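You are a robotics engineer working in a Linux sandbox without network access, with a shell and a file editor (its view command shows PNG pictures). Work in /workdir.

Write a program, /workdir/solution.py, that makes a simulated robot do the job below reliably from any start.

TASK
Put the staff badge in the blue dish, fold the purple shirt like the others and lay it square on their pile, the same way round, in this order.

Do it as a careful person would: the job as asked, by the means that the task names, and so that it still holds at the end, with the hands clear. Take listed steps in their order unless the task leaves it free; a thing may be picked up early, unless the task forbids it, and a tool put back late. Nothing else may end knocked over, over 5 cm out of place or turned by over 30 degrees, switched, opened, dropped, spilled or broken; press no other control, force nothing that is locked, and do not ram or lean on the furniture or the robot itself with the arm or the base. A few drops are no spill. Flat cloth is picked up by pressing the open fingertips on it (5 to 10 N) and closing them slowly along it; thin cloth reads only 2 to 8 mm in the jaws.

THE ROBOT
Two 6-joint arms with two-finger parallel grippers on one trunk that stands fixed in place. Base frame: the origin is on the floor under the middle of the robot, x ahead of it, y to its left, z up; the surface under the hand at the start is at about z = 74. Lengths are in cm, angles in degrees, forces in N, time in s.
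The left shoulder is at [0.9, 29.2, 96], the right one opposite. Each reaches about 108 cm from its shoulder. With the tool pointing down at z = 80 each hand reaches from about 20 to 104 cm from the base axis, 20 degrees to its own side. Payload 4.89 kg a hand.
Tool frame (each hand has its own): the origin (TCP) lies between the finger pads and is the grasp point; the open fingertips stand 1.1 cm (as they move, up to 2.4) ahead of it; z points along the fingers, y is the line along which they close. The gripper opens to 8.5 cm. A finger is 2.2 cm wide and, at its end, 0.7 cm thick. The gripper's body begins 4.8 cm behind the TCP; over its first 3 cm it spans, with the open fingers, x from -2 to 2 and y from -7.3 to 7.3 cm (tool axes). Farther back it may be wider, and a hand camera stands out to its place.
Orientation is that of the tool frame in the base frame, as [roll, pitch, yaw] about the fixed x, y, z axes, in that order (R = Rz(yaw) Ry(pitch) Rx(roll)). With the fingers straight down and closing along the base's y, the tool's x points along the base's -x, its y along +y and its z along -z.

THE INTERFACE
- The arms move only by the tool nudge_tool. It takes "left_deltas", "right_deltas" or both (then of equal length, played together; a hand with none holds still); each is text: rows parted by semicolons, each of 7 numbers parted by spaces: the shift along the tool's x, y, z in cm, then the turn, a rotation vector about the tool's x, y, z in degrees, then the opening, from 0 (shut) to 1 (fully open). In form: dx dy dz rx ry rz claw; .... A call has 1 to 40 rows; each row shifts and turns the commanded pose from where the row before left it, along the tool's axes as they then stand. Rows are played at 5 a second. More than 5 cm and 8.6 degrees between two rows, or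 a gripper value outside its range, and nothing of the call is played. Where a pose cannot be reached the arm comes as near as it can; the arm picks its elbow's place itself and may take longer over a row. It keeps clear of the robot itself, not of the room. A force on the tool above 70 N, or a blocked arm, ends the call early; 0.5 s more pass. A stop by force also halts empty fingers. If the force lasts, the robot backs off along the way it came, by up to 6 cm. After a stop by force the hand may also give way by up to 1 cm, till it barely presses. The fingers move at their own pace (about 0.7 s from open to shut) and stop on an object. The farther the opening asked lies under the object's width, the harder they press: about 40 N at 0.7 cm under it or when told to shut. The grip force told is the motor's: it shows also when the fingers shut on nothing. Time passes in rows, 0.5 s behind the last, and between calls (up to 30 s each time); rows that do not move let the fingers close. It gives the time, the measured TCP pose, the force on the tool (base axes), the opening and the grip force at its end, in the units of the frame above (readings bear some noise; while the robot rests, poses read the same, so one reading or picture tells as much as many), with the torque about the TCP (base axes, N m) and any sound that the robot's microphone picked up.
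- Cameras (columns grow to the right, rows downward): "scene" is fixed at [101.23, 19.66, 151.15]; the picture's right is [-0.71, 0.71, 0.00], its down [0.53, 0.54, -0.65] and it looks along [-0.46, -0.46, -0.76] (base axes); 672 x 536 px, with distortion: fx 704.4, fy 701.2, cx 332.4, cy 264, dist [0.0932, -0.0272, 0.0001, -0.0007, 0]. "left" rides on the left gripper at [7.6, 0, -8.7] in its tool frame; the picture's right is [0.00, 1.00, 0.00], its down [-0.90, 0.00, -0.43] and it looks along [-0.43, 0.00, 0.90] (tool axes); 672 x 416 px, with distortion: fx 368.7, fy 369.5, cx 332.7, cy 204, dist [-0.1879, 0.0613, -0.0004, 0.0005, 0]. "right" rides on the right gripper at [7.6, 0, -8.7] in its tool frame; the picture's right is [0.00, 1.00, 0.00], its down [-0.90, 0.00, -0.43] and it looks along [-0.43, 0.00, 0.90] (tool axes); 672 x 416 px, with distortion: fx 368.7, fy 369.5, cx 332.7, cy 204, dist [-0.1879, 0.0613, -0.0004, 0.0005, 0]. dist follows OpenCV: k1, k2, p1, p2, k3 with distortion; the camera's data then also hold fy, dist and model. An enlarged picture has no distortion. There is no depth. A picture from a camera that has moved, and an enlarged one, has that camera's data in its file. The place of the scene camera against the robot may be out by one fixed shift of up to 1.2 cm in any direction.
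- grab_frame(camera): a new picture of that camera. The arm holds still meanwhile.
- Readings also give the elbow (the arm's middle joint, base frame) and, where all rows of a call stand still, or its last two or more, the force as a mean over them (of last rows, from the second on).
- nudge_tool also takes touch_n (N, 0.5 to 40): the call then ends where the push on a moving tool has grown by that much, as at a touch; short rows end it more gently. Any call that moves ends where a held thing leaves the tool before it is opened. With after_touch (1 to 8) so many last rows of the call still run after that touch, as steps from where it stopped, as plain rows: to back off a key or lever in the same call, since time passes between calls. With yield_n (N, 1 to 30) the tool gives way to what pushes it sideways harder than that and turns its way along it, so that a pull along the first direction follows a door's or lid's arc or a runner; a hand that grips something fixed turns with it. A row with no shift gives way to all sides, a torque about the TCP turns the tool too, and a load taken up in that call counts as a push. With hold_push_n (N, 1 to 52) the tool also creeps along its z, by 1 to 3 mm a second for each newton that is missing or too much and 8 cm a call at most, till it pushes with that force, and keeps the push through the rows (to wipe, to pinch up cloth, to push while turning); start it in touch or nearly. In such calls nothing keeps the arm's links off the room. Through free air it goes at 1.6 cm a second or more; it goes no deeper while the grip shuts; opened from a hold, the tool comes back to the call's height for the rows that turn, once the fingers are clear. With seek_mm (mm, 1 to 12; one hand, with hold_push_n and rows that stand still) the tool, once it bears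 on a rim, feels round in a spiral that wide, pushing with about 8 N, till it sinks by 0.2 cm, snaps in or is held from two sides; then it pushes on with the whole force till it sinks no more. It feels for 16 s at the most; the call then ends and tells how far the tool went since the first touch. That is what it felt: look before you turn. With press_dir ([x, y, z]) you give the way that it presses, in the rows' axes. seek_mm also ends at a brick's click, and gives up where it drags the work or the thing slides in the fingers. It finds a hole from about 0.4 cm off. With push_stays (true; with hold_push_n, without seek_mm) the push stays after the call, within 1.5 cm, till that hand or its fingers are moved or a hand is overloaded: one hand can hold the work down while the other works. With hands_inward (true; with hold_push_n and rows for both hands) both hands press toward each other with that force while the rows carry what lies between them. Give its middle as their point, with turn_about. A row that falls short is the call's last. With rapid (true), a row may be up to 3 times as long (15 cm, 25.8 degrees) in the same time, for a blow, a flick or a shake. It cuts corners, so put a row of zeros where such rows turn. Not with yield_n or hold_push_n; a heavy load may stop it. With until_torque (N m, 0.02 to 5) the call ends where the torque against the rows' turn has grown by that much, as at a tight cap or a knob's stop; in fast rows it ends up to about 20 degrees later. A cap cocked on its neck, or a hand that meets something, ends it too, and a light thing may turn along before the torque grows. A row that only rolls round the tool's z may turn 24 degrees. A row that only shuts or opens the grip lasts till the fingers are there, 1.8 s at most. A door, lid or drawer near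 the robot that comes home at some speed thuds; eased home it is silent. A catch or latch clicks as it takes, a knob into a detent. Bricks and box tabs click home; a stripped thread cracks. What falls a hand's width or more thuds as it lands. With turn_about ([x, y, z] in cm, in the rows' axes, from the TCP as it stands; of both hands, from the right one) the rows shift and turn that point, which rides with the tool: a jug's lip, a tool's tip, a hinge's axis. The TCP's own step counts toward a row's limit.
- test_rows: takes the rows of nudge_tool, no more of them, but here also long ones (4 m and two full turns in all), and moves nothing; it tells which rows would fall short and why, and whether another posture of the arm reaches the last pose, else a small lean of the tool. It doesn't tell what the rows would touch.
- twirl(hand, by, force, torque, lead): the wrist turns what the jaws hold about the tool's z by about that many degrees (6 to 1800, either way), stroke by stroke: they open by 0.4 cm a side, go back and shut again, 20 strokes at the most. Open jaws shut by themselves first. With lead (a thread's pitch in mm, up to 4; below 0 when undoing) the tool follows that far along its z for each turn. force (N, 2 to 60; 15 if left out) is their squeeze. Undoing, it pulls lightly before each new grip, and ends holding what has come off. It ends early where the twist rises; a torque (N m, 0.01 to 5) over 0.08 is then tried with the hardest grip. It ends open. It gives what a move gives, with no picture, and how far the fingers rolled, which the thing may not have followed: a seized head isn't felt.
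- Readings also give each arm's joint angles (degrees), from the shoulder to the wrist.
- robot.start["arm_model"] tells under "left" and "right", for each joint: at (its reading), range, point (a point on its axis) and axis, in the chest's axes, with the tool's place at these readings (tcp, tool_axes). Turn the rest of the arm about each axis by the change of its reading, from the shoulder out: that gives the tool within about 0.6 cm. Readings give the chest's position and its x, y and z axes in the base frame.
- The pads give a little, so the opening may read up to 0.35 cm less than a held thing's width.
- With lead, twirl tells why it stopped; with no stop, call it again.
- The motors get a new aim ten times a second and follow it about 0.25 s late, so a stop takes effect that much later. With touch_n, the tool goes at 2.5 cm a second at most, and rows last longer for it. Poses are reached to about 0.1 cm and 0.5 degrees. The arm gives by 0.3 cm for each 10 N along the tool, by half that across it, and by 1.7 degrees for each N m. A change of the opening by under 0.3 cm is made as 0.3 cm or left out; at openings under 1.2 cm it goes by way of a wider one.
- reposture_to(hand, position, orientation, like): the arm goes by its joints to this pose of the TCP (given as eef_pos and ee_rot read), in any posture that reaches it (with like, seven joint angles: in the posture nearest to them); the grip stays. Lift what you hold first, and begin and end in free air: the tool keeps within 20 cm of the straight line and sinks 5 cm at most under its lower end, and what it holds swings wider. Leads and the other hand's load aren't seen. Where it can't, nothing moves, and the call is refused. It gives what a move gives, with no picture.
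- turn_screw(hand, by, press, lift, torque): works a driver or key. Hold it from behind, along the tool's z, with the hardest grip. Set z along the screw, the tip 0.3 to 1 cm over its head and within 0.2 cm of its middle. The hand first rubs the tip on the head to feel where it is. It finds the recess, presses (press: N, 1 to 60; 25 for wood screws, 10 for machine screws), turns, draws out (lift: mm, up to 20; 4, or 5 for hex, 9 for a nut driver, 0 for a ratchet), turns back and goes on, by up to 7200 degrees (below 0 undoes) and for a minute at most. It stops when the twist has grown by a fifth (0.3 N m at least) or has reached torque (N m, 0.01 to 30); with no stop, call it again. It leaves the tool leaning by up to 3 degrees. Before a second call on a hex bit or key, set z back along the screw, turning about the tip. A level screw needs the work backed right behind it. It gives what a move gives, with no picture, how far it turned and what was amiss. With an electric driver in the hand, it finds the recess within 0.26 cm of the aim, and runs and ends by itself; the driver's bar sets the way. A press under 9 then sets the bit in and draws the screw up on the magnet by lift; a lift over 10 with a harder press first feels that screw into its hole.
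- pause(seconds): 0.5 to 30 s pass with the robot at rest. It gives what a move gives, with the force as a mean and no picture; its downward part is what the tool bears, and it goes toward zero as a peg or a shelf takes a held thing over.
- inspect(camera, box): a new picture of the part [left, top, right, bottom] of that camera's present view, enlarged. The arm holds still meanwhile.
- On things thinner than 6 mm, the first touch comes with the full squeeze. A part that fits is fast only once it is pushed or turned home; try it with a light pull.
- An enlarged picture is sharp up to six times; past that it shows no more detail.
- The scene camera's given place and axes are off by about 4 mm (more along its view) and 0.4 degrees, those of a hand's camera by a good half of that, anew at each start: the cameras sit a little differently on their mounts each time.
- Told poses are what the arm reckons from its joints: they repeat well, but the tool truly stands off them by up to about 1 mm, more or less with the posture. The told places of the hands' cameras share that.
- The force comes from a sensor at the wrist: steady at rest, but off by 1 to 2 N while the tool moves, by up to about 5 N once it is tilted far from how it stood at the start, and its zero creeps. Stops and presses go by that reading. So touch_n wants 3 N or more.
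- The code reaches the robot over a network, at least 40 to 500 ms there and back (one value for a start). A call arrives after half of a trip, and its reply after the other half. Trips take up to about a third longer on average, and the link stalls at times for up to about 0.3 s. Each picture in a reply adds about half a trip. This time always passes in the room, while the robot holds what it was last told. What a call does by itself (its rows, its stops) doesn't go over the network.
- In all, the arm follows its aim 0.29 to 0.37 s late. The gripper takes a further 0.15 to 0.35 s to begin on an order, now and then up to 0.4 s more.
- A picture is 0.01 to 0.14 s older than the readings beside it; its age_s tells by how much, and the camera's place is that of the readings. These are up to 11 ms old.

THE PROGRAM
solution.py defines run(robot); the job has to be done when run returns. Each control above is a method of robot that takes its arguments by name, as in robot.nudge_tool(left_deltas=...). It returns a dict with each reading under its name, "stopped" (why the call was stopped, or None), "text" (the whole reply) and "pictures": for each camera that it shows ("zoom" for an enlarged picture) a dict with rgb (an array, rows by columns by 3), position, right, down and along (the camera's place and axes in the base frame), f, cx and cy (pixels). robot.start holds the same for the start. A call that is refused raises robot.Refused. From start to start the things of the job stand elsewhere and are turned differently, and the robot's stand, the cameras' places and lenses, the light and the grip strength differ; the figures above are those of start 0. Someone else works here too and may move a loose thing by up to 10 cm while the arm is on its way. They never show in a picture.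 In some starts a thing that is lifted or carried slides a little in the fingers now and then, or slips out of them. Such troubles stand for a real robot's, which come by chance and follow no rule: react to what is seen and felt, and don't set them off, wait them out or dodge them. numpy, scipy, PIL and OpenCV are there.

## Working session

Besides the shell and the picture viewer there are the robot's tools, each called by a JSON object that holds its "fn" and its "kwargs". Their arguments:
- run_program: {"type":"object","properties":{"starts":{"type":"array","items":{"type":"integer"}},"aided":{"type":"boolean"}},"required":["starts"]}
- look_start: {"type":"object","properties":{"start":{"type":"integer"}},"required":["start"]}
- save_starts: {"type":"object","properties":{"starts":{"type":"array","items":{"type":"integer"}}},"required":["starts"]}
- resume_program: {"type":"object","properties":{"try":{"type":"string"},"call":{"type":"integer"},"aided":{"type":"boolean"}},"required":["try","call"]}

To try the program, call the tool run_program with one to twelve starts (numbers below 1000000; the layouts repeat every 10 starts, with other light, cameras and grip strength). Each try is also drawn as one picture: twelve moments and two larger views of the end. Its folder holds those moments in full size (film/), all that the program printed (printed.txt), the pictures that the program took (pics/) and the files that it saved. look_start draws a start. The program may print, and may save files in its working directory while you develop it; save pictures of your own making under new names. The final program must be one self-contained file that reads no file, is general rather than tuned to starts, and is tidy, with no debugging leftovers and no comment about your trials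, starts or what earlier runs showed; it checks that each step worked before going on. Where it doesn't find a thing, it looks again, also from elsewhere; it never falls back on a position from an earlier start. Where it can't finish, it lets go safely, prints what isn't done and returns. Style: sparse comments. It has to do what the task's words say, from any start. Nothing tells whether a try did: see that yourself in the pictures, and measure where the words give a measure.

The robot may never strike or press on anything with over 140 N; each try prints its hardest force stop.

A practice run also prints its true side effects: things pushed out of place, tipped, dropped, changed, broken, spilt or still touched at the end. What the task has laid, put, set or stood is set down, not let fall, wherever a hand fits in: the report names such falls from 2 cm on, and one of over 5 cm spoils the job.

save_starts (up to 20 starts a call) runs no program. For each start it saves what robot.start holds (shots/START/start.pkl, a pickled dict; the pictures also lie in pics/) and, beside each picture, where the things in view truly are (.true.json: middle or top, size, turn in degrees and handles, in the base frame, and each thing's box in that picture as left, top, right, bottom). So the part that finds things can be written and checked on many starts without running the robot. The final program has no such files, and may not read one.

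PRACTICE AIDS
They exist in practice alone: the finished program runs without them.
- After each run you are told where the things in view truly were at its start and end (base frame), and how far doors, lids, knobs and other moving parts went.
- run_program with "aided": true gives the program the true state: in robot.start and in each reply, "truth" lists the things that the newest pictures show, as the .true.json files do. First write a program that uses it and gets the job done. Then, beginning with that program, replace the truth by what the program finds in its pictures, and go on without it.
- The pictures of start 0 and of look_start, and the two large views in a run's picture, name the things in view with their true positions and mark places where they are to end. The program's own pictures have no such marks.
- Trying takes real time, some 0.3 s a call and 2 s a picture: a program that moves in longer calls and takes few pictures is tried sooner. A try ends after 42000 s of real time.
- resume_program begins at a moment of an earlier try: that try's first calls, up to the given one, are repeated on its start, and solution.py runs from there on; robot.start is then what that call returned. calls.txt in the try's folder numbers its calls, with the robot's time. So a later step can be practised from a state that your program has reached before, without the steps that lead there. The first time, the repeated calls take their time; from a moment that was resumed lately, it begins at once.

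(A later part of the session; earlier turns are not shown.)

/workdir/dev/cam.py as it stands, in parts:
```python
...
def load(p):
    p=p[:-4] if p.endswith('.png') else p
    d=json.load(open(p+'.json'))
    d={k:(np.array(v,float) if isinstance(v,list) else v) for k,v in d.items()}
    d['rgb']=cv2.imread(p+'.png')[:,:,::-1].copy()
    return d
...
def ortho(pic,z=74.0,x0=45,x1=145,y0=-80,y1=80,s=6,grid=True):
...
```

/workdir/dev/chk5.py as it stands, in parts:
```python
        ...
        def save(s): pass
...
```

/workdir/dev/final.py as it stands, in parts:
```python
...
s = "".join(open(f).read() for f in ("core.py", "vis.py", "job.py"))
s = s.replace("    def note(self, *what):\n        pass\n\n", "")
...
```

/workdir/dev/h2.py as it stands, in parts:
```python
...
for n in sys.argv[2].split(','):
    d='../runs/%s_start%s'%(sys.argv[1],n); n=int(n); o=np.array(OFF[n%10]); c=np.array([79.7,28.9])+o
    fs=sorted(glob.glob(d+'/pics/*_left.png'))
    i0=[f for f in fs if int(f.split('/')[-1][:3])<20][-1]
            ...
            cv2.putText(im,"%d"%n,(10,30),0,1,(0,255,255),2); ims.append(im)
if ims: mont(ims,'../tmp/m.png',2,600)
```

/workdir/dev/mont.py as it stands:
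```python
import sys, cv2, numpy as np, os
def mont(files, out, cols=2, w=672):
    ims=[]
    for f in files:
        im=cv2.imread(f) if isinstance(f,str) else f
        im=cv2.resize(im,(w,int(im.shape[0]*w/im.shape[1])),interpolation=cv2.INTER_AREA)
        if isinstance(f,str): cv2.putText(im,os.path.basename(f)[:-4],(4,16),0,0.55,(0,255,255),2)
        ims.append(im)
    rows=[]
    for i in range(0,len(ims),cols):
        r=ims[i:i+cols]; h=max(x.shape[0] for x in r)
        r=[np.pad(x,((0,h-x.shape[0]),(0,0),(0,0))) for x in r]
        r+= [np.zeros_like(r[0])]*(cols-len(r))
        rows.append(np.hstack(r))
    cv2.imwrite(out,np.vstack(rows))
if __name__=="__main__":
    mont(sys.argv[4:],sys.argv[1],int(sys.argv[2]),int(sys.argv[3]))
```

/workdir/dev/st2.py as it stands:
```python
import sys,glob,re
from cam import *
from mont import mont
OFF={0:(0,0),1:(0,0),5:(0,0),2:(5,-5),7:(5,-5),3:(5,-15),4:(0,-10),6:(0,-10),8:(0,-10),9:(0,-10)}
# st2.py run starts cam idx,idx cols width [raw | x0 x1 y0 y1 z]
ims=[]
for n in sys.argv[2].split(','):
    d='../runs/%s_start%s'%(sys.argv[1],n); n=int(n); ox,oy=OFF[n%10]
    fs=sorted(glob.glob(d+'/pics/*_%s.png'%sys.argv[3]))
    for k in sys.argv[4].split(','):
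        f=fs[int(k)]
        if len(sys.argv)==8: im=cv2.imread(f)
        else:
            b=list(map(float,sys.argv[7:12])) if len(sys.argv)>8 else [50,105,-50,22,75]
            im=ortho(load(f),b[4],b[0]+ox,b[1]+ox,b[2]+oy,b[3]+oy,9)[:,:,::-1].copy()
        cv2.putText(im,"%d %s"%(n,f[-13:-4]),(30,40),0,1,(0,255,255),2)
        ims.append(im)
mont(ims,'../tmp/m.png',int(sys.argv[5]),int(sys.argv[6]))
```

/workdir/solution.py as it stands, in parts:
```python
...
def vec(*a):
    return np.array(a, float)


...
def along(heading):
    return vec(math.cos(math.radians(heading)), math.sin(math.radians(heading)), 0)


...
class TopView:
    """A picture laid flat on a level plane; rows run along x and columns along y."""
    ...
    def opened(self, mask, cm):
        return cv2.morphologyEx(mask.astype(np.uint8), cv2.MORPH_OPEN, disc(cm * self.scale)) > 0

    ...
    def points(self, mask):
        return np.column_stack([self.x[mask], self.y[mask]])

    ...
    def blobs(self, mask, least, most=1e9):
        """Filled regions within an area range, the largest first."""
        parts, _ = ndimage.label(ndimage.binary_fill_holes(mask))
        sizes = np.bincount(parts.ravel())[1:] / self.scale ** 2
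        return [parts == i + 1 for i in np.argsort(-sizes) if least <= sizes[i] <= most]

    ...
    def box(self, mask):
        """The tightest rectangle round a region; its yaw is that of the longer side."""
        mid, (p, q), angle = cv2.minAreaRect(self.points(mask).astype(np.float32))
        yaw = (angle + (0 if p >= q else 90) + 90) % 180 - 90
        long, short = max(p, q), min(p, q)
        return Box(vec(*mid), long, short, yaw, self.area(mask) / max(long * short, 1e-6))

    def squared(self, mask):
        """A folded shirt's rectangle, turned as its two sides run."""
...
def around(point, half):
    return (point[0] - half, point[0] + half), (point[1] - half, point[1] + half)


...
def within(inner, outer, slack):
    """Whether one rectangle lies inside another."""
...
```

{"fn": "run_program", "kwargs": {"starts": [180,181,182,183,184,185,186,187,188,189,193,196]}}

```text
start 180: the program ran to its end; ended at 238 s after 120 calls; force stops 0; side effects: none; picture: runs/029_start180/film.png
truly, at the start (base frame, cm): staff badge middle [69.8, -3.2, 74.8], turned -46.0 degrees; dish top [75.6, -47.1, 74.4], turned -110.0 degrees; purple work shirt middle [84.8, -19.8, 77.7], its own corners (two of the hem, then the upper outer ends) [[75.0, -23.8, 74.2], [84.3, -16.5, 74.3], [75.7, -8.5, 74.1], [80.0, -25.5, 74.1]], the middle of its top edge [95.5, -9.6, 74.2], 14% lying open; folded purple shirt middle [79.7, 28.9, 76.9], turned -89.0 degrees; folded purple shirt middle [81.5, 28.2, 74.9], turned -91.0 degrees
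truly, at the end (base frame, cm): staff badge middle [75.6, -47.0, 75.2], turned -110.0 degrees; dish top [75.6, -47.1, 74.4], turned -110.0 degrees; purple work shirt middle [78.8, 29.0, 79.1], its own corners (two of the hem, then the upper outer ends) [[92.2, 31.8, 78.1], [92.3, 24.9, 78.1], [84.7, 34.9, 79.0], [86.3, 27.3, 78.0]], the middle of its top edge [97.2, 28.1, 78.1], 29% lying open; folded purple shirt middle [79.7, 28.9, 76.9], turned -89.0 degrees; blue dish middle [75.6, -47.1, 75.2], turned -110.0 degrees; folded purple shirt middle [81.5, 28.2, 74.9], turned -91.0 degrees
Done.

start 181: the program ran to its end; ended at 223 s after 110 calls; force stops 0; side effects: none; picture: runs/029_start181/film.png
truly, at the start (base frame, cm): staff badge middle [70.0, 4.0, 74.8], turned -5.0 degrees; dish top [75.1, -51.5, 74.4], turned -85.0 degrees; purple work shirt middle [84.8, -19.8, 77.7], its own corners (two of the hem, then the upper outer ends) [[75.0, -23.8, 74.2], [84.3, -16.5, 74.3], [75.7, -8.5, 74.1], [80.0, -25.5, 74.1]], the middle of its top edge [95.5, -9.6, 74.2], 14% lying open; folded purple shirt middle [79.7, 28.9, 76.9], turned -89.0 degrees; folded purple shirt middle [81.5, 28.2, 74.9], turned -91.0 degrees
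truly, at the end (base frame, cm): staff badge middle [75.5, -51.8, 75.2], turned -85.0 degrees; dish top [75.1, -51.5, 74.4], turned -85.0 degrees; purple work shirt middle [77.7, 29.2, 79.1], its own corners (two of the hem, then the upper outer ends) [[91.0, 33.5, 78.1], [90.7, 26.0, 78.1], [84.7, 35.0, 79.3], [84.5, 28.4, 78.0]], the middle of its top edge [96.4, 28.8, 78.1], 29% lying open; folded purple shirt middle [79.7, 28.9, 76.9], turned -89.0 degrees; folded purple shirt middle [81.5, 28.2, 74.9], turned -91.0 degrees; blue dish middle [75.1, -51.5, 75.2], turned -85.0 degrees
Done.

start 182: the program ran to its end; ended at 261 s after 113 calls; force stops 0; side effects: none; picture: runs/029_start182/film.png
truly, at the start (base frame, cm): staff badge middle [76.8, -7.5, 74.8], turned -28.0 degrees; dish top [82.4, -46.5, 74.4], turned -69.0 degrees; purple work shirt middle [89.8, -24.8, 77.7], its own corners (two of the hem, then the upper outer ends) [[80.0, -28.8, 74.2], [89.3, -21.5, 74.3], [80.7, -13.5, 74.1], [85.0, -30.5, 74.1]], the middle of its top edge [100.5, -14.6, 74.2], 14% lying open; blue dish middle [82.4, -46.5, 75.2], turned -69.0 degrees; folded purple shirt middle [84.7, 23.9, 76.9], turned -89.0 degrees
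truly, at the end (base frame, cm): staff badge middle [82.4, -46.5, 75.2], turned -70.0 degrees; dish top [82.4, -46.5, 74.4], turned -69.0 degrees; purple work shirt middle [83.9, 24.1, 79.2], its own corners (two of the hem, then the upper outer ends) [[98.6, 27.1, 78.1], [97.2, 17.1, 78.1], [89.5, 28.2, 78.8], [91.0, 23.0, 78.0]], the middle of its top edge [102.2, 24.3, 78.3], 28% lying open
Not done: laying it on the pile (it does not lie square on the pile).

start 183: the program ran to its end; ended at 231 s after 119 calls; force stops 0; side effects: none; picture: runs/029_start183/film.png
truly, at the start (base frame, cm): staff badge middle [76.8, -11.8, 74.8], turned -6.0 degrees; dish top [90.5, -54.2, 74.4], turned -88.0 degrees; purple work shirt middle [89.8, -34.8, 77.7], its own corners (two of the hem, then the upper outer ends) [[80.0, -38.8, 74.2], [89.3, -31.5, 74.3], [80.7, -23.5, 74.1], [85.0, -40.5, 74.1]], the middle of its top edge [100.5, -24.6, 74.2], 14% lying open; folded purple shirt middle [84.7, 13.9, 76.9], turned -89.0 degrees
truly, at the end (base frame, cm): staff badge middle [90.7, -54.2, 75.2], turned -87.0 degrees; dish top [90.5, -54.2, 74.4], turned -88.0 degrees; purple work shirt middle [84.6, 13.8, 79.1], its own corners (two of the hem, then the upper outer ends) [[96.6, 17.3, 78.1], [99.4, 9.9, 78.1], [91.8, 19.8, 79.1], [90.2, 12.2, 78.0]], the middle of its top edge [104.2, 13.6, 78.4], 29% lying open; folded purple shirt middle [84.7, 13.9, 76.9], turned -89.0 degrees
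Not done: laying it on the pile (it does not lie square on the pile).

start 184: the program ran to its end; ended at 227 s after 115 calls; force stops 0; side effects: none; picture: runs/029_start184/film.png
truly, at the start (base frame, cm): staff badge middle [66.2, -13.0, 74.8], turned -9.0 degrees; dish top [85.0, -55.2, 74.4], turned -58.0 degrees; purple work shirt middle [84.8, -29.8, 77.7], its own corners (two of the hem, then the upper outer ends) [[75.0, -33.8, 74.2], [84.3, -26.5, 74.3], [75.7, -18.5, 74.1], [80.0, -35.5, 74.1]], the middle of its top edge [95.5, -19.6, 74.2], 14% lying open; folded purple shirt middle [79.7, 18.9, 76.9], turned -89.0 degrees
truly, at the end (base frame, cm): staff badge middle [85.5, -55.1, 75.2], turned -57.0 degrees; dish top [85.0, -55.2, 74.4], turned -58.0 degrees; purple work shirt middle [78.6, 19.2, 79.3], its own corners (two of the hem, then the upper outer ends) [[91.8, 21.1, 78.1], [92.9, 17.1, 78.1], [86.4, 21.7, 80.0], [82.7, 17.6, 78.0]], the middle of its top edge [97.2, 20.5, 78.3], 27% lying open; folded purple shirt middle [79.7, 18.9, 76.9], turned -89.0 degrees; folded purple shirt middle [81.5, 18.2, 74.9], turned -91.0 degrees
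Done.

start 185: the program ran to its end; ended at 218 s after 111 calls; force stops 0; side effects: none; picture: runs/029_start185/film.png
truly, at the start (base frame, cm): staff badge middle [69.8, -4.0, 74.8], turned -6.0 degrees; dish top [84.7, -45.4, 74.4], turned -66.0 degrees; purple work shirt middle [84.8, -19.8, 77.7], its own corners (two of the hem, then the upper outer ends) [[75.0, -23.8, 74.2], [84.3, -16.5, 74.3], [75.7, -8.5, 74.1], [80.0, -25.5, 74.1]], the middle of its top edge [95.5, -9.6, 74.2], 14% lying open; folded purple shirt middle [79.7, 28.9, 76.9], turned -89.0 degrees; folded purple shirt middle [81.5, 28.2, 74.9], turned -91.0 degrees
truly, at the end (base frame, cm): staff badge middle [84.8, -45.6, 75.2], turned -65.0 degrees; dish top [84.7, -45.4, 74.4], turned -66.0 degrees; purple work shirt middle [77.4, 29.3, 79.1], its own corners (two of the hem, then the upper outer ends) [[91.5, 30.7, 78.1], [91.3, 25.8, 78.1], [83.0, 35.5, 78.8], [84.0, 25.4, 78.0]], the middle of its top edge [95.9, 29.2, 78.1], 28% lying open; folded purple shirt middle [79.7, 28.9, 76.9], turned -89.0 degrees; folded purple shirt middle [81.5, 28.2, 74.9], turned -91.0 degrees
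Done.

start 186: the program ran to its end; ended at 236 s after 110 calls; force stops 0; side effects: none; picture: runs/029_start186/film.png
truly, at the start (base frame, cm): staff badge middle [75.8, -9.6, 74.8], turned -33.0 degrees; dish top [77.6, -58.3, 74.4], turned -86.0 degrees; purple work shirt middle [84.8, -29.8, 77.7], its own corners (two of the hem, then the upper outer ends) [[75.0, -33.8, 74.2], [84.3, -26.5, 74.3], [75.7, -18.5, 74.1], [80.0, -35.5, 74.1]], the middle of its top edge [95.5, -19.6, 74.2], 14% lying open; folded purple shirt middle [79.7, 18.9, 76.9], turned -89.0 degrees; folded purple shirt middle [81.5, 18.2, 74.9], turned -91.0 degrees
truly, at the end (base frame, cm): staff badge middle [77.5, -58.4, 75.2], turned -86.0 degrees; dish top [77.6, -58.3, 74.4], turned -86.0 degrees; purple work shirt middle [77.9, 18.8, 79.2], its own corners (two of the hem, then the upper outer ends) [[91.0, 20.1, 78.1], [92.6, 13.8, 78.1], [84.2, 24.1, 78.9], [84.0, 17.3, 78.0]], the middle of its top edge [96.3, 19.4, 78.2], 28% lying open; folded purple shirt middle [79.7, 18.9, 76.9], turned -89.0 degrees; folded purple shirt middle [81.5, 18.2, 74.9], turned -91.0 degrees; blue dish middle [77.6, -58.3, 75.2], turned -86.0 degrees
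Done.

start 187: the program ran to its end; ended at 232 s after 117 calls; force stops 0; side effects: none; picture: runs/029_start187/film.png
truly, at the start (base frame, cm): staff badge middle [72.7, -4.9, 74.8], turned -2.0 degrees; dish top [90.7, -51.1, 74.4], turned -86.0 degrees; purple work shirt middle [89.8, -24.8, 77.7], its own corners (two of the hem, then the upper outer ends) [[80.0, -28.8, 74.2], [89.3, -21.5, 74.3], [80.7, -13.5, 74.1], [85.0, -30.5, 74.1]], the middle of its top edge [100.5, -14.6, 74.2], 14% lying open
truly, at the end (base frame, cm): staff badge middle [90.8, -51.2, 75.2], turned -86.0 degrees; dish top [90.7, -51.1, 74.4], turned -86.0 degrees; purple work shirt middle [83.6, 24.6, 79.1], its own corners (two of the hem, then the upper outer ends) [[97.5, 26.4, 78.1], [97.7, 21.3, 78.1], [91.1, 29.3, 79.8], [88.7, 22.1, 78.0]], the middle of its top edge [102.0, 25.1, 78.2], 28% lying open; folded purple shirt middle [84.7, 23.9, 76.9], turned -89.0 degrees; folded purple shirt middle [86.5, 23.2, 74.9], turned -91.0 degrees
Done.

start 188: the program ran to its end; ended at 276 s after 118 calls; force stops 0; side effects: none; picture: runs/029_start188/film.png
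truly, at the start (base frame, cm): staff badge middle [68.3, -11.7, 74.8], turned -20.0 degrees; dish top [80.0, -58.9, 74.4], turned -119.0 degrees; purple work shirt middle [84.8, -29.8, 77.7], its own corners (two of the hem, then the upper outer ends) [[75.0, -33.8, 74.2], [84.3, -26.5, 74.3], [75.7, -18.5, 74.1], [80.0, -35.5, 74.1]], the middle of its top edge [95.5, -19.6, 74.2], 14% lying open; folded purple shirt middle [79.7, 18.9, 76.9], turned -89.0 degrees; folded purple shirt middle [81.5, 18.2, 74.9], turned -91.0 degrees
truly, at the end (base frame, cm): staff badge middle [80.2, -59.2, 75.2], turned -119.0 degrees; dish top [80.0, -58.9, 74.4], turned -119.0 degrees; purple work shirt middle [78.1, 19.4, 79.3], its own corners (two of the hem, then the upper outer ends) [[91.7, 20.1, 78.1], [93.7, 14.8, 78.0], [85.7, 25.0, 79.4], [81.9, 18.0, 78.0]], the middle of its top edge [95.7, 20.2, 78.7], 26% lying open; folded purple shirt middle [79.7, 18.9, 76.9], turned -89.0 degrees; folded purple shirt middle [81.5, 18.2, 74.9], turned -91.0 degrees; blue dish middle [80.0, -58.9, 75.2], turned -119.0 degrees
Done.

start 189: the program ran to its end; ended at 279 s after 127 calls; force stops 0; side effects: none; picture: runs/029_start189/film.png
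truly, at the start (base frame, cm): staff badge middle [71.5, -3.0, 74.8], turned 7.0 degrees; dish top [85.1, -52.9, 74.4], turned -81.0 degrees; purple work shirt middle [84.8, -29.8, 77.7], its own corners (two of the hem, then the upper outer ends) [[75.0, -33.8, 74.2], [84.3, -26.5, 74.3], [75.7, -18.5, 74.1], [80.0, -35.5, 74.1]], the middle of its top edge [95.5, -19.6, 74.2], 14% lying open; folded purple shirt middle [79.7, 18.9, 76.9], turned -89.0 degrees; folded purple shirt middle [81.5, 18.2, 74.9], turned -91.0 degrees
truly, at the end (base frame, cm): staff badge middle [85.1, -52.7, 75.2], turned -80.0 degrees; dish top [85.1, -52.9, 74.4], turned -81.0 degrees; purple work shirt middle [78.4, 18.7, 79.1], its own corners (two of the hem, then the upper outer ends) [[93.3, 21.5, 78.1], [91.6, 16.6, 78.1], [86.6, 23.8, 78.9], [83.2, 17.2, 78.0]], the middle of its top edge [96.7, 20.8, 78.1], 27% lying open; folded purple shirt middle [79.7, 18.9, 76.9], turned -89.0 degrees; folded purple shirt middle [81.5, 18.2, 74.9], turned -91.0 degrees
Done.

start 193: the program ran to its end; ended at 310 s after 130 calls; force stops 0; side effects: none; picture: runs/029_start193/film.png
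truly, at the start (base frame, cm): staff badge middle [76.8, -11.8, 74.8], turned -6.0 degrees; dish top [90.5, -54.2, 74.4], turned -88.0 degrees; purple work shirt middle [89.8, -34.8, 77.7], its own corners (two of the hem, then the upper outer ends) [[80.0, -38.8, 74.2], [89.3, -31.5, 74.3], [80.7, -23.5, 74.1], [85.0, -40.5, 74.1]], the middle of its top edge [100.5, -24.6, 74.2], 14% lying open; folded purple shirt middle [84.7, 13.9, 76.9], turned -89.0 degrees
truly, at the end (base frame, cm): staff badge middle [90.6, -54.5, 75.2], turned -87.0 degrees; dish top [90.5, -54.2, 74.4], turned -88.0 degrees; purple work shirt middle [82.3, 14.3, 79.1], its own corners (two of the hem, then the upper outer ends) [[94.3, 17.0, 78.1], [97.1, 11.8, 78.1], [88.6, 19.7, 78.9], [87.6, 13.8, 78.0]], the middle of its top edge [101.0, 14.7, 78.1], 29% lying open; folded purple shirt middle [84.7, 13.9, 76.9], turned -89.0 degrees; folded purple shirt middle [86.5, 13.2, 74.9], turned -91.0 degrees; blue dish middle [90.5, -54.2, 75.2], turned -88.0 degrees
Done.

start 196: the program ran to its end; ended at 268 s after 135 calls; force stops 0; side effects: none; picture: runs/029_start196/film.png
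truly, at the start (base frame, cm): staff badge middle [75.8, -9.6, 74.8], turned -33.0 degrees; dish top [77.6, -58.3, 74.4], turned -86.0 degrees; purple work shirt middle [84.8, -29.8, 77.7], its own corners (two of the hem, then the upper outer ends) [[75.0, -33.8, 74.2], [84.3, -26.5, 74.3], [75.7, -18.5, 74.1], [80.0, -35.5, 74.1]], the middle of its top edge [95.5, -19.6, 74.2], 14% lying open; folded purple shirt middle [79.7, 18.9, 76.9], turned -89.0 degrees; folded purple shirt middle [81.5, 18.2, 74.9], turned -91.0 degrees; blue dish middle [77.6, -58.3, 75.2], turned -86.0 degrees
truly, at the end (base frame, cm): staff badge middle [77.5, -58.3, 75.2], turned -86.0 degrees; dish top [77.6, -58.3, 74.4], turned -86.0 degrees; purple work shirt middle [78.5, 18.9, 79.2], its own corners (two of the hem, then the upper outer ends) [[91.6, 21.3, 78.1], [91.0, 17.2, 78.1], [85.1, 23.4, 78.9], [85.0, 17.4, 78.0]], the middle of its top edge [98.0, 19.8, 78.9], 29% lying open; folded purple shirt middle [79.7, 18.9, 76.9], turned -89.0 degrees; folded purple shirt middle [81.5, 18.2, 74.9], turned -91.0 degrees; blue dish middle [77.6, -58.3, 75.2], turned -86.0 degrees
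Done.
```

```bash
cd /workdir/dev; python3 h2.py 029 180,181,182,183,184,185,186,187,188,189,193,196; cat > h3.py <<'E'
import sys,glob
from cam import *
from mont import mont
OFF={0:(0,0),1:(0,0),5:(0,0),2:(5,-5),7:(5,-5),3:(5,-15),4:(0,-10),6:(0,-10),8:(0,-10),9:(0,-10)}
ims=[]; a=np.radians(1.0); A=np.array([[np.cos(a),np.sin(a)],[-np.sin(a),np.cos(a)]])
for n in sys.argv[2].split(','):
    d='../runs/%s_start%s'%(sys.argv[1],n); n=int(n); c=np.array([79.7,28.9])+OFF[n%10]
    f=sorted(glob.glob(d+'/pics/*_left.png'))[-1]
    im=ortho(load(f),79.6,c[0]-22.5,c[0]+22.5,c[1]-22.5,c[1]+22.5,10,False)[:,:,::-1].copy()
    for grow,col in ((0,(0,255,0)),(2.5,(0,0,255)),(-2.5,(0,255,255))):
        q=np.array([[sx*(18.6+grow),sy*(14.3+grow)] for sx,sy in ((1,1),(1,-1),(-1,-1),(-1,1))])@A
        cv2.polylines(im,[np.int32(np.c_[(22.5-q[:,1])*10,(22.5-q[:,0])*10])],True,col,1)
    cv2.putText(im,"%d"%n,(2,250),0,.7,(0,0,0),2); ims.append(im)
mont(ims,'../tmp/m.png',4,450)
E
python3 h3.py 029 180,181,182,183,184,185,186,187,188,189,193,196
```

```text
180 pile -18.0  17.5 -14.6  14.1 | shirt -17.8  18.7 -14.5  14.2 L 36.5 W 28.7 | near -17.5 -17.8 -17.3 | far  16.9  16.6  16.5 | r -13.9 -14.0 -14.5 | l  13.6  14.1  13.5
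181 pile -18.4  16.8 -14.2  14.4 | shirt -19.2  17.1 -13.8  14.6 L 36.3 W 28.5 | near -18.3 -18.7 -19.2 | far  14.8  15.3  16.2 | r -13.5 -13.5 -13.8 | l  14.0  14.6  14.3
182 pile -18.6  16.6 -14.4  14.1 | shirt -18.4  19.0 -14.7  14.3 L 37.4 W 29.0 | near -18.0 -18.4 -17.9 | far  14.6  16.0  17.3 | r -13.4 -13.9 -14.6 | l  13.1  14.3  13.7
183 pile -17.9  17.5 -14.7  13.8 | shirt -17.8  20.5 -14.8  14.1 L 38.3 W 28.9 | near -17.4 -17.8 -17.3 | far  17.8  18.9  17.8 | r -14.4 -14.1 -14.7 | l  13.1  13.8  13.7
184 pile -18.2  17.1 -14.3  14.3 | shirt -18.2  18.5 -14.0  14.2 L 36.7 W 28.2 | near -17.7 -18.0 -18.2 | far  15.2  16.6  16.4 | r -13.8 -13.6 -14.0 | l  12.9  14.1  13.7
185 pile -18.6  16.5 -14.2  14.2 | shirt -19.3  17.1 -13.6  14.6 L 36.5 W 28.2 | near -19.3 -18.8 -18.9 | far  14.1  14.6  15.3 | r -13.0 -13.1 -13.5 | l  14.4  14.6  13.8
186 pile -18.4  16.4 -14.4  13.9 | shirt -19.1  17.3 -14.3  13.4 L 36.3 W 27.7 | near -18.3 -18.5 -19.1 | far  14.8  15.0  15.0 | r -13.6 -14.1 -14.3 | l  12.9  13.4  12.8
187 pile -18.1  17.3 -14.3  14.4 | shirt -17.9  19.3 -14.2  15.0 L 37.2 W 29.2 | near -17.5 -17.9 -17.4 | far  15.3  16.6  17.3 | r -13.0 -13.3 -14.2 | l  14.5  14.9  14.3
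188 pile -18.4  16.6 -14.0  14.5 | shirt -18.8  17.5 -13.3  14.4 L 36.3 W 27.7 | near -17.8 -18.1 -18.7 | far  15.1  15.0  15.2 | r -12.8 -12.9 -13.1 | l  13.4  14.2  13.7
189 pile -18.2  17.1 -14.5  14.2 | shirt -18.2  18.0 -14.0  13.5 L 36.2 W 27.5 | near -17.6 -18.0 -18.2 | far  15.4  16.1  16.7 | r -13.8 -13.6 -14.0 | l  13.0  13.5  13.3
193 pile -18.3  17.1 -14.3  14.4 | shirt -20.0  17.8 -14.0  14.8 L 37.7 W 28.8 | near -17.7 -19.0 -19.9 | far  15.2  15.4  15.7 | r -14.0 -13.6 -14.0 | l  13.9  14.7  14.7
196 pile -17.9  17.4 -14.5  14.2 | shirt -18.4  19.1 -14.6  14.0 L 37.5 W 28.6 | near -17.8 -17.6 -17.3 | far  16.4  17.9  16.7 | r -14.1 -13.9 -14.5 | l  12.5  14.0  13.8
```

View /workdir/tmp/m.png

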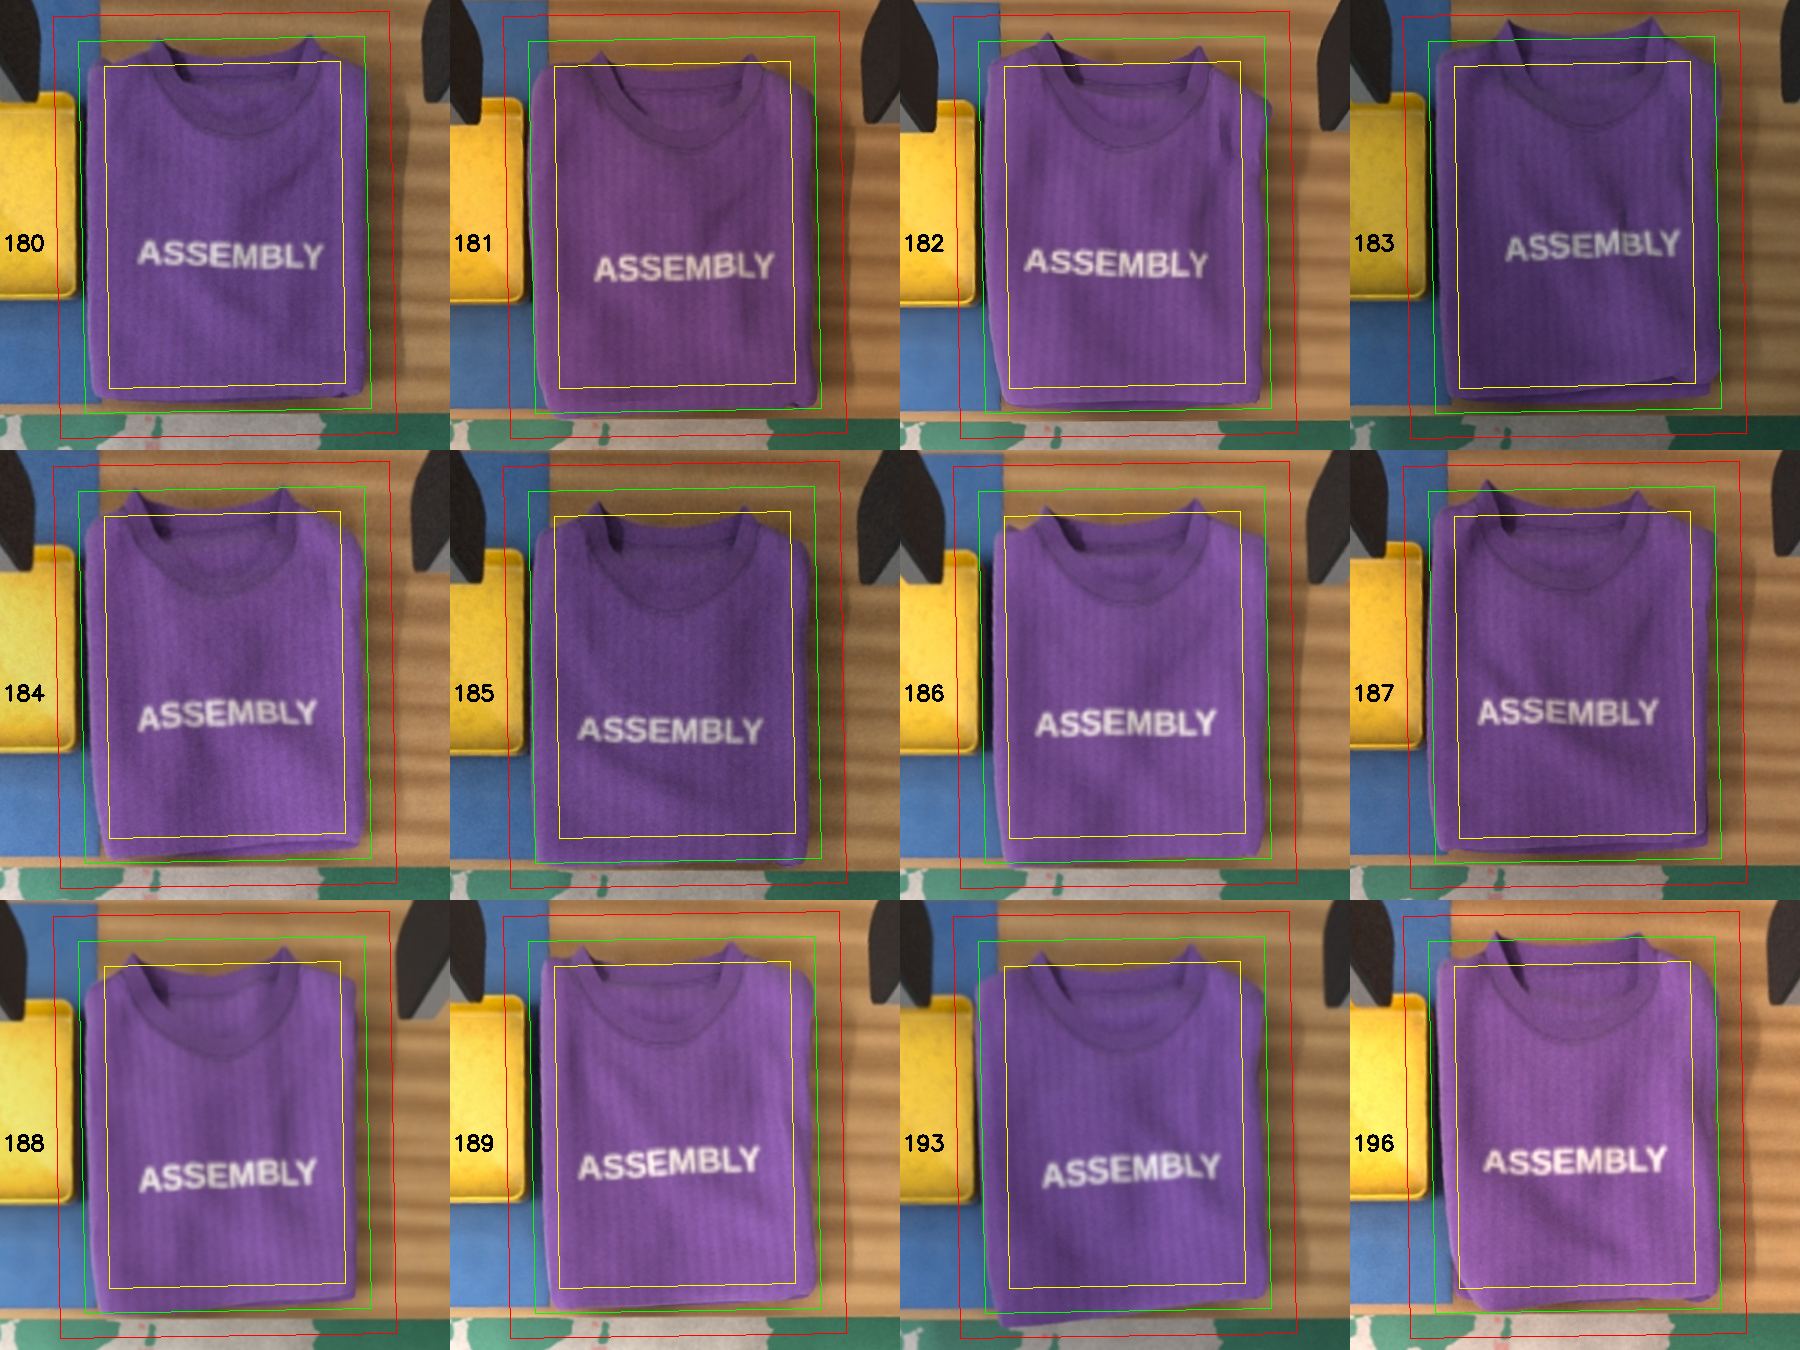

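```bash
cd /workdir/dev; cat > h4.py <<'E'
import sys,glob,re
from cam import *
from mont import mont
G={}; exec(open('/workdir/solution.py').read(),G); 
for k in 'TopView around along vec within'.split(): globals()[k]=G[k]
OFF={0:(0,0),1:(0,0),5:(0,0),2:(5,-5),7:(5,-5),3:(5,-15),4:(0,-10),6:(0,-10),8:(0,-10),9:(0,-10)}
NECK={160:16.3,161:16.3,162:18,163:18,164:18.3,165:17.9,166:18.2,167:18.2,168:16.9,169:18.5,172:17.4,175:16.6,180:17.5,181:16.7,182:17.5,183:19.5,184:17.5,185:16.2,186:16.6,187:17.3,188:16.0,189:17.0,193:16.3,196:18.3}
MID={160:-2.2,161:-1.7,162:-1.3,163:-1.4,164:-.4,165:-.9,166:-.1,167:.1,168:-1.7,169:-.5,172:-.9,175:-1.7,180:-.9,181:-2,182:-.8,183:-.1,184:-1.1,185:-2.3,186:-1.8,187:-1.1,188:-1.6,189:-1.3,193:-2.4,196:-1.2}
def L(f):
    p=load(f); p['on_hand']=True; return p
F=lambda x:' '.join('%5.1f'%k for k in x)
rows=[]
for n in NECK:
    d='../runs/%s_start%s'%('028' if n<180 else '029',n); o=np.array(OFF[n%10]); c=np.array([79.7,28.9])+o
    ls=sorted(glob.glob(d+'/pics/*_left.png')); rs=sorted(glob.glob(d+'/pics/*_right.png'))
    early=[f for f in ls if int(f.split('/')[-1][:3])<20]
    p0,p1=L(early[-2]),L(early[-1])
    top=G['match_height']([p0,p1],c,11,np.arange(75,79.5,.1))[0]+.1
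    v=TopView(p1,top,around(c,26)); pile=v.squared(v.blobs(v.cloth,300)[0])
    edge=59.95+o[0]; beside=pile.mid[1]-pile.short/2-.7
    mid=vec(edge+18,beside-12.5,74)-11.9*along(120)
    v=TopView(L(rs[-1]),75.2,((edge-1,edge+48),(beside-58,beside-1.2)),8)
    P=v.points(v.blobs(v.opened(v.cloth,.5),150)[0])-mid[:2]; s,t=P@along(120)[:2],P@along(210)[:2]
    rim=lambda at: np.median([t[abs(s-at-d)<.3].min(initial=99) for d in (-1,-.5,0,.5,1)])
    fold=np.median([s[abs(t-rim(-6)-d)<.4].min(initial=99) for d in range(3,9)])
    a,b=fold+2.4,fold+27.7
    cross=[s[abs(t-rim(-6)-d)<.4].min(initial=99)-fold for d in (2,4,8,14,20)]
    sh=s[abs(t-rim(b)-2)<.5].max()-fold
    far=[s[abs(t-rim(b)-d)<.5].max()-fold for d in (4,6,8)]
    length=np.clip(sh+.6,pile.long-2,pile.long+2); k=2.5 if n<180 else 1.9
    xr=pile.mid[0]-c[0]+k-length/2
    v2=TopView(L(ls[-1]),top+2,around(pile.mid,26)); bl=v2.blobs(v2.opened(v2.cloth,.5),150)[0]; B=v2.box(bl)
    print(n,'top %.1f pile %.1f L %.1f yaw %.1f'%(top,pile.mid[0]-c[0],pile.long,pile.yaw),'| sh %.1f'%sh,F(far),'| cross',F(cross),'| rims',F([rim(a),rim(a+12)-rim(a),rim(b)-rim(a)]),'| xr %.1f neck %.1f n-x %.1f m-x %.1f'%(xr,NECK[n],NECK[n]-xr,MID[n]-xr),'box yaw %.1f'%B.yaw,within(B,pile,2.8))
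    rows.append([n,pile.mid[0]-c[0],pile.long,pile.yaw,sh,*far,*cross,rim(a+12)-rim(a),rim(b)-rim(a),xr,NECK[n],MID[n]])
np.save('../tmp/h4.npy',rows)
E
python3 h4.py; python3 st2.py 029 180,181,182,183,184,185,186,187,188,189,193,196 right -1 4 450 50 102 -38 18 76
```

```text
160 top 77.2 pile -0.9 L 34.9 yaw 1.6 | sh 34.1  34.9  36.3  36.1 | cross  -0.5  -0.3   0.3   1.0   1.4 | rims   0.7  -1.9  -2.4 | xr -15.7 neck 16.3 n-x 32.0 m-x 13.5 box yaw 0.0 True
161 top 77.0 pile -0.4 L 34.9 yaw 1.5 | sh 33.9  34.8  36.0  35.2 | cross  -0.3  -0.2   0.3   1.1   1.3 | rims   0.4  -1.5  -1.9 | xr -15.1 neck 16.3 n-x 31.4 m-x 13.4 box yaw 2.3 True
162 top 77.5 pile -0.3 L 35.2 yaw 1.5 | sh 36.7  38.1  38.7  38.3 | cross   0.4  -0.4   0.2   1.3   2.1 | rims   0.9  -1.7  -2.0 | xr -16.4 neck 18.0 n-x 34.4 m-x 15.1 box yaw 0.5 True
163 top 77.4 pile -0.7 L 35.2 yaw 1.4 | sh 35.4  35.8  36.1  35.7 | cross   0.0  -0.2   0.3   1.2   1.9 | rims   1.3  -2.2  -2.6 | xr -16.2 neck 18.0 n-x 34.2 m-x 14.8 box yaw 1.9 True
164 top 77.5 pile -0.5 L 35.1 yaw 1.5 | sh 34.9  35.7  37.2  37.8 | cross  -0.5  -0.3   0.4   1.1   1.7 | rims   0.1  -1.6  -2.0 | xr -15.7 neck 18.3 n-x 34.0 m-x 15.3 box yaw 0.0 True
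165 top 77.5 pile -0.5 L 35.2 yaw 1.1 | sh 35.8  37.0  37.8  37.1 | cross  -0.5  -0.4   0.4   1.3   1.8 | rims   1.5  -1.5  -1.4 | xr -16.2 neck 17.9 n-x 34.1 m-x 15.3 box yaw 0.0 True
166 top 77.4 pile -0.5 L 34.8 yaw 1.5 | sh 34.3  35.1  37.0  36.7 | cross  -0.2  -0.1   0.3   1.2   1.5 | rims  -0.4  -0.9  -0.8 | xr -15.5 neck 18.2 n-x 33.7 m-x 15.4 box yaw -0.6 False
167 top 77.2 pile -0.4 L 35.1 yaw 1.2 | sh 33.7  34.2  34.9  36.4 | cross  -0.2  -0.1   0.3   0.9   1.0 | rims  -1.3  -0.5  -0.2 | xr -15.1 neck 18.2 n-x 33.3 m-x 15.2 box yaw -1.1 False
168 top 77.4 pile -0.5 L 35.2 yaw 1.2 | sh 34.5  34.5  34.3  34.1 | cross   0.4  -0.4   0.5   1.4   2.0 | rims   1.1  -2.3  -3.0 | xr -15.6 neck 16.9 n-x 32.5 m-x 13.9 box yaw 0.0 True
169 top 77.7 pile -0.5 L 35.0 yaw 1.7 | sh 34.2  35.3  36.6  36.2 | cross  -0.1  -0.2   0.3   1.4   1.8 | rims  -0.7  -1.7  -1.6 | xr -15.3 neck 18.5 n-x 33.8 m-x 14.8 box yaw 0.0 True
172 top 77.1 pile -0.5 L 35.2 yaw 1.4 | sh 35.0  35.6  37.0  37.3 | cross  -0.1  -0.1   0.3   1.0   1.5 | rims   0.4  -1.5  -1.9 | xr -15.8 neck 17.4 n-x 33.2 m-x 14.9 box yaw 0.0 True
175 top 77.4 pile -0.8 L 34.9 yaw 0.8 | sh 34.3  34.7  36.3  35.6 | cross  -0.3  -0.2   0.3   1.4   1.7 | rims   1.3  -1.4  -1.9 | xr -15.8 neck 16.6 n-x 32.4 m-x 14.1 box yaw -1.1 True
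180 top 77.5 pile -0.3 L 35.2 yaw 1.6 | sh 34.6  35.3  37.0  36.4 | cross  -0.4  -0.1   0.2   0.9   1.0 | rims  -0.3  -1.0  -0.9 | xr -16.0 neck 17.5 n-x 33.5 m-x 15.1 box yaw 0.0 True
181 top 77.2 pile -0.8 L 35.2 yaw 1.8 | sh 35.7  36.4  38.0  37.3 | cross   0.2  -0.2   0.3   1.3   1.7 | rims   1.4  -1.7  -1.9 | xr -17.0 neck 16.7 n-x 33.7 m-x 15.0 box yaw 0.5 True
182 top 77.1 pile -1.0 L 35.2 yaw 1.4 | sh 34.0  34.7  35.7  37.3 | cross  -0.4  -0.3   0.3   1.1   1.4 | rims  -1.1  -0.9  -0.4 | xr -16.4 neck 17.5 n-x 33.9 m-x 15.6 box yaw -2.1 False
183 top 77.0 pile -0.1 L 35.4 yaw 1.4 | sh 34.9  35.8  36.4  37.6 | cross   1.6  -0.4   0.5   1.3   1.7 | rims   1.2  -2.9  -3.2 | xr -16.0 neck 19.5 n-x 35.5 m-x 15.9 box yaw 0.0 False
184 top 77.3 pile -0.6 L 35.3 yaw 1.7 | sh 34.2  34.9  35.7  37.4 | cross  -0.4  -0.2   0.4   1.2   1.8 | rims   0.3  -1.7  -2.6 | xr -16.1 neck 17.5 n-x 33.6 m-x 15.0 box yaw 1.1 True
185 top 77.5 pile -1.1 L 35.0 yaw 0.9 | sh 33.9  34.8  36.4  36.5 | cross  -0.3  -0.2   0.4   1.2   1.5 | rims   0.4  -1.3  -1.5 | xr -16.4 neck 16.2 n-x 32.6 m-x 14.1 box yaw 0.0 True
186 top 77.1 pile -1.0 L 34.7 yaw 1.1 | sh 34.2  35.0  35.9  37.5 | cross  -0.0  -0.3   0.5   1.4   1.7 | rims   0.8  -1.8  -2.5 | xr -16.5 neck 16.6 n-x 33.1 m-x 14.7 box yaw 1.7 True
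187 top 77.5 pile -0.5 L 35.2 yaw 1.3 | sh 34.3  35.2  36.2  37.8 | cross   1.8  -0.4   0.3   1.4   2.0 | rims  -0.5  -2.4  -2.6 | xr -16.0 neck 17.3 n-x 33.3 m-x 14.9 box yaw -1.5 True
188 top 76.8 pile -0.8 L 35.3 yaw 1.5 | sh 34.4  34.9  35.6  36.8 | cross   0.6  -0.2   0.3   0.8   1.0 | rims   0.2  -1.5  -1.5 | xr -16.4 neck 16.0 n-x 32.4 m-x 14.8 box yaw 2.8 True
189 top 77.1 pile -0.6 L 35.3 yaw 1.5 | sh 33.9  34.6  35.4  36.7 | cross  -0.1  -0.1   0.2   1.1   1.6 | rims   0.5  -2.0  -2.4 | xr -15.9 neck 17.0 n-x 32.9 m-x 14.6 box yaw 1.6 True
193 top 77.6 pile -0.8 L 35.1 yaw 1.7 | sh 34.3  35.0  35.8  37.5 | cross   0.3  -0.1   0.1   0.7   0.8 | rims   0.8  -1.9  -2.4 | xr -16.3 neck 16.3 n-x 32.6 m-x 13.9 box yaw 1.1 True
196 top 77.5 pile -0.4 L 34.9 yaw 2.0 | sh 34.1  35.1  36.0  37.1 | cross   0.3  -0.2   0.2   0.9   1.2 | rims  -0.5  -2.1  -2.6 | xr -15.9 neck 18.3 n-x 34.2 m-x 14.7 box yaw 1.0 True
```

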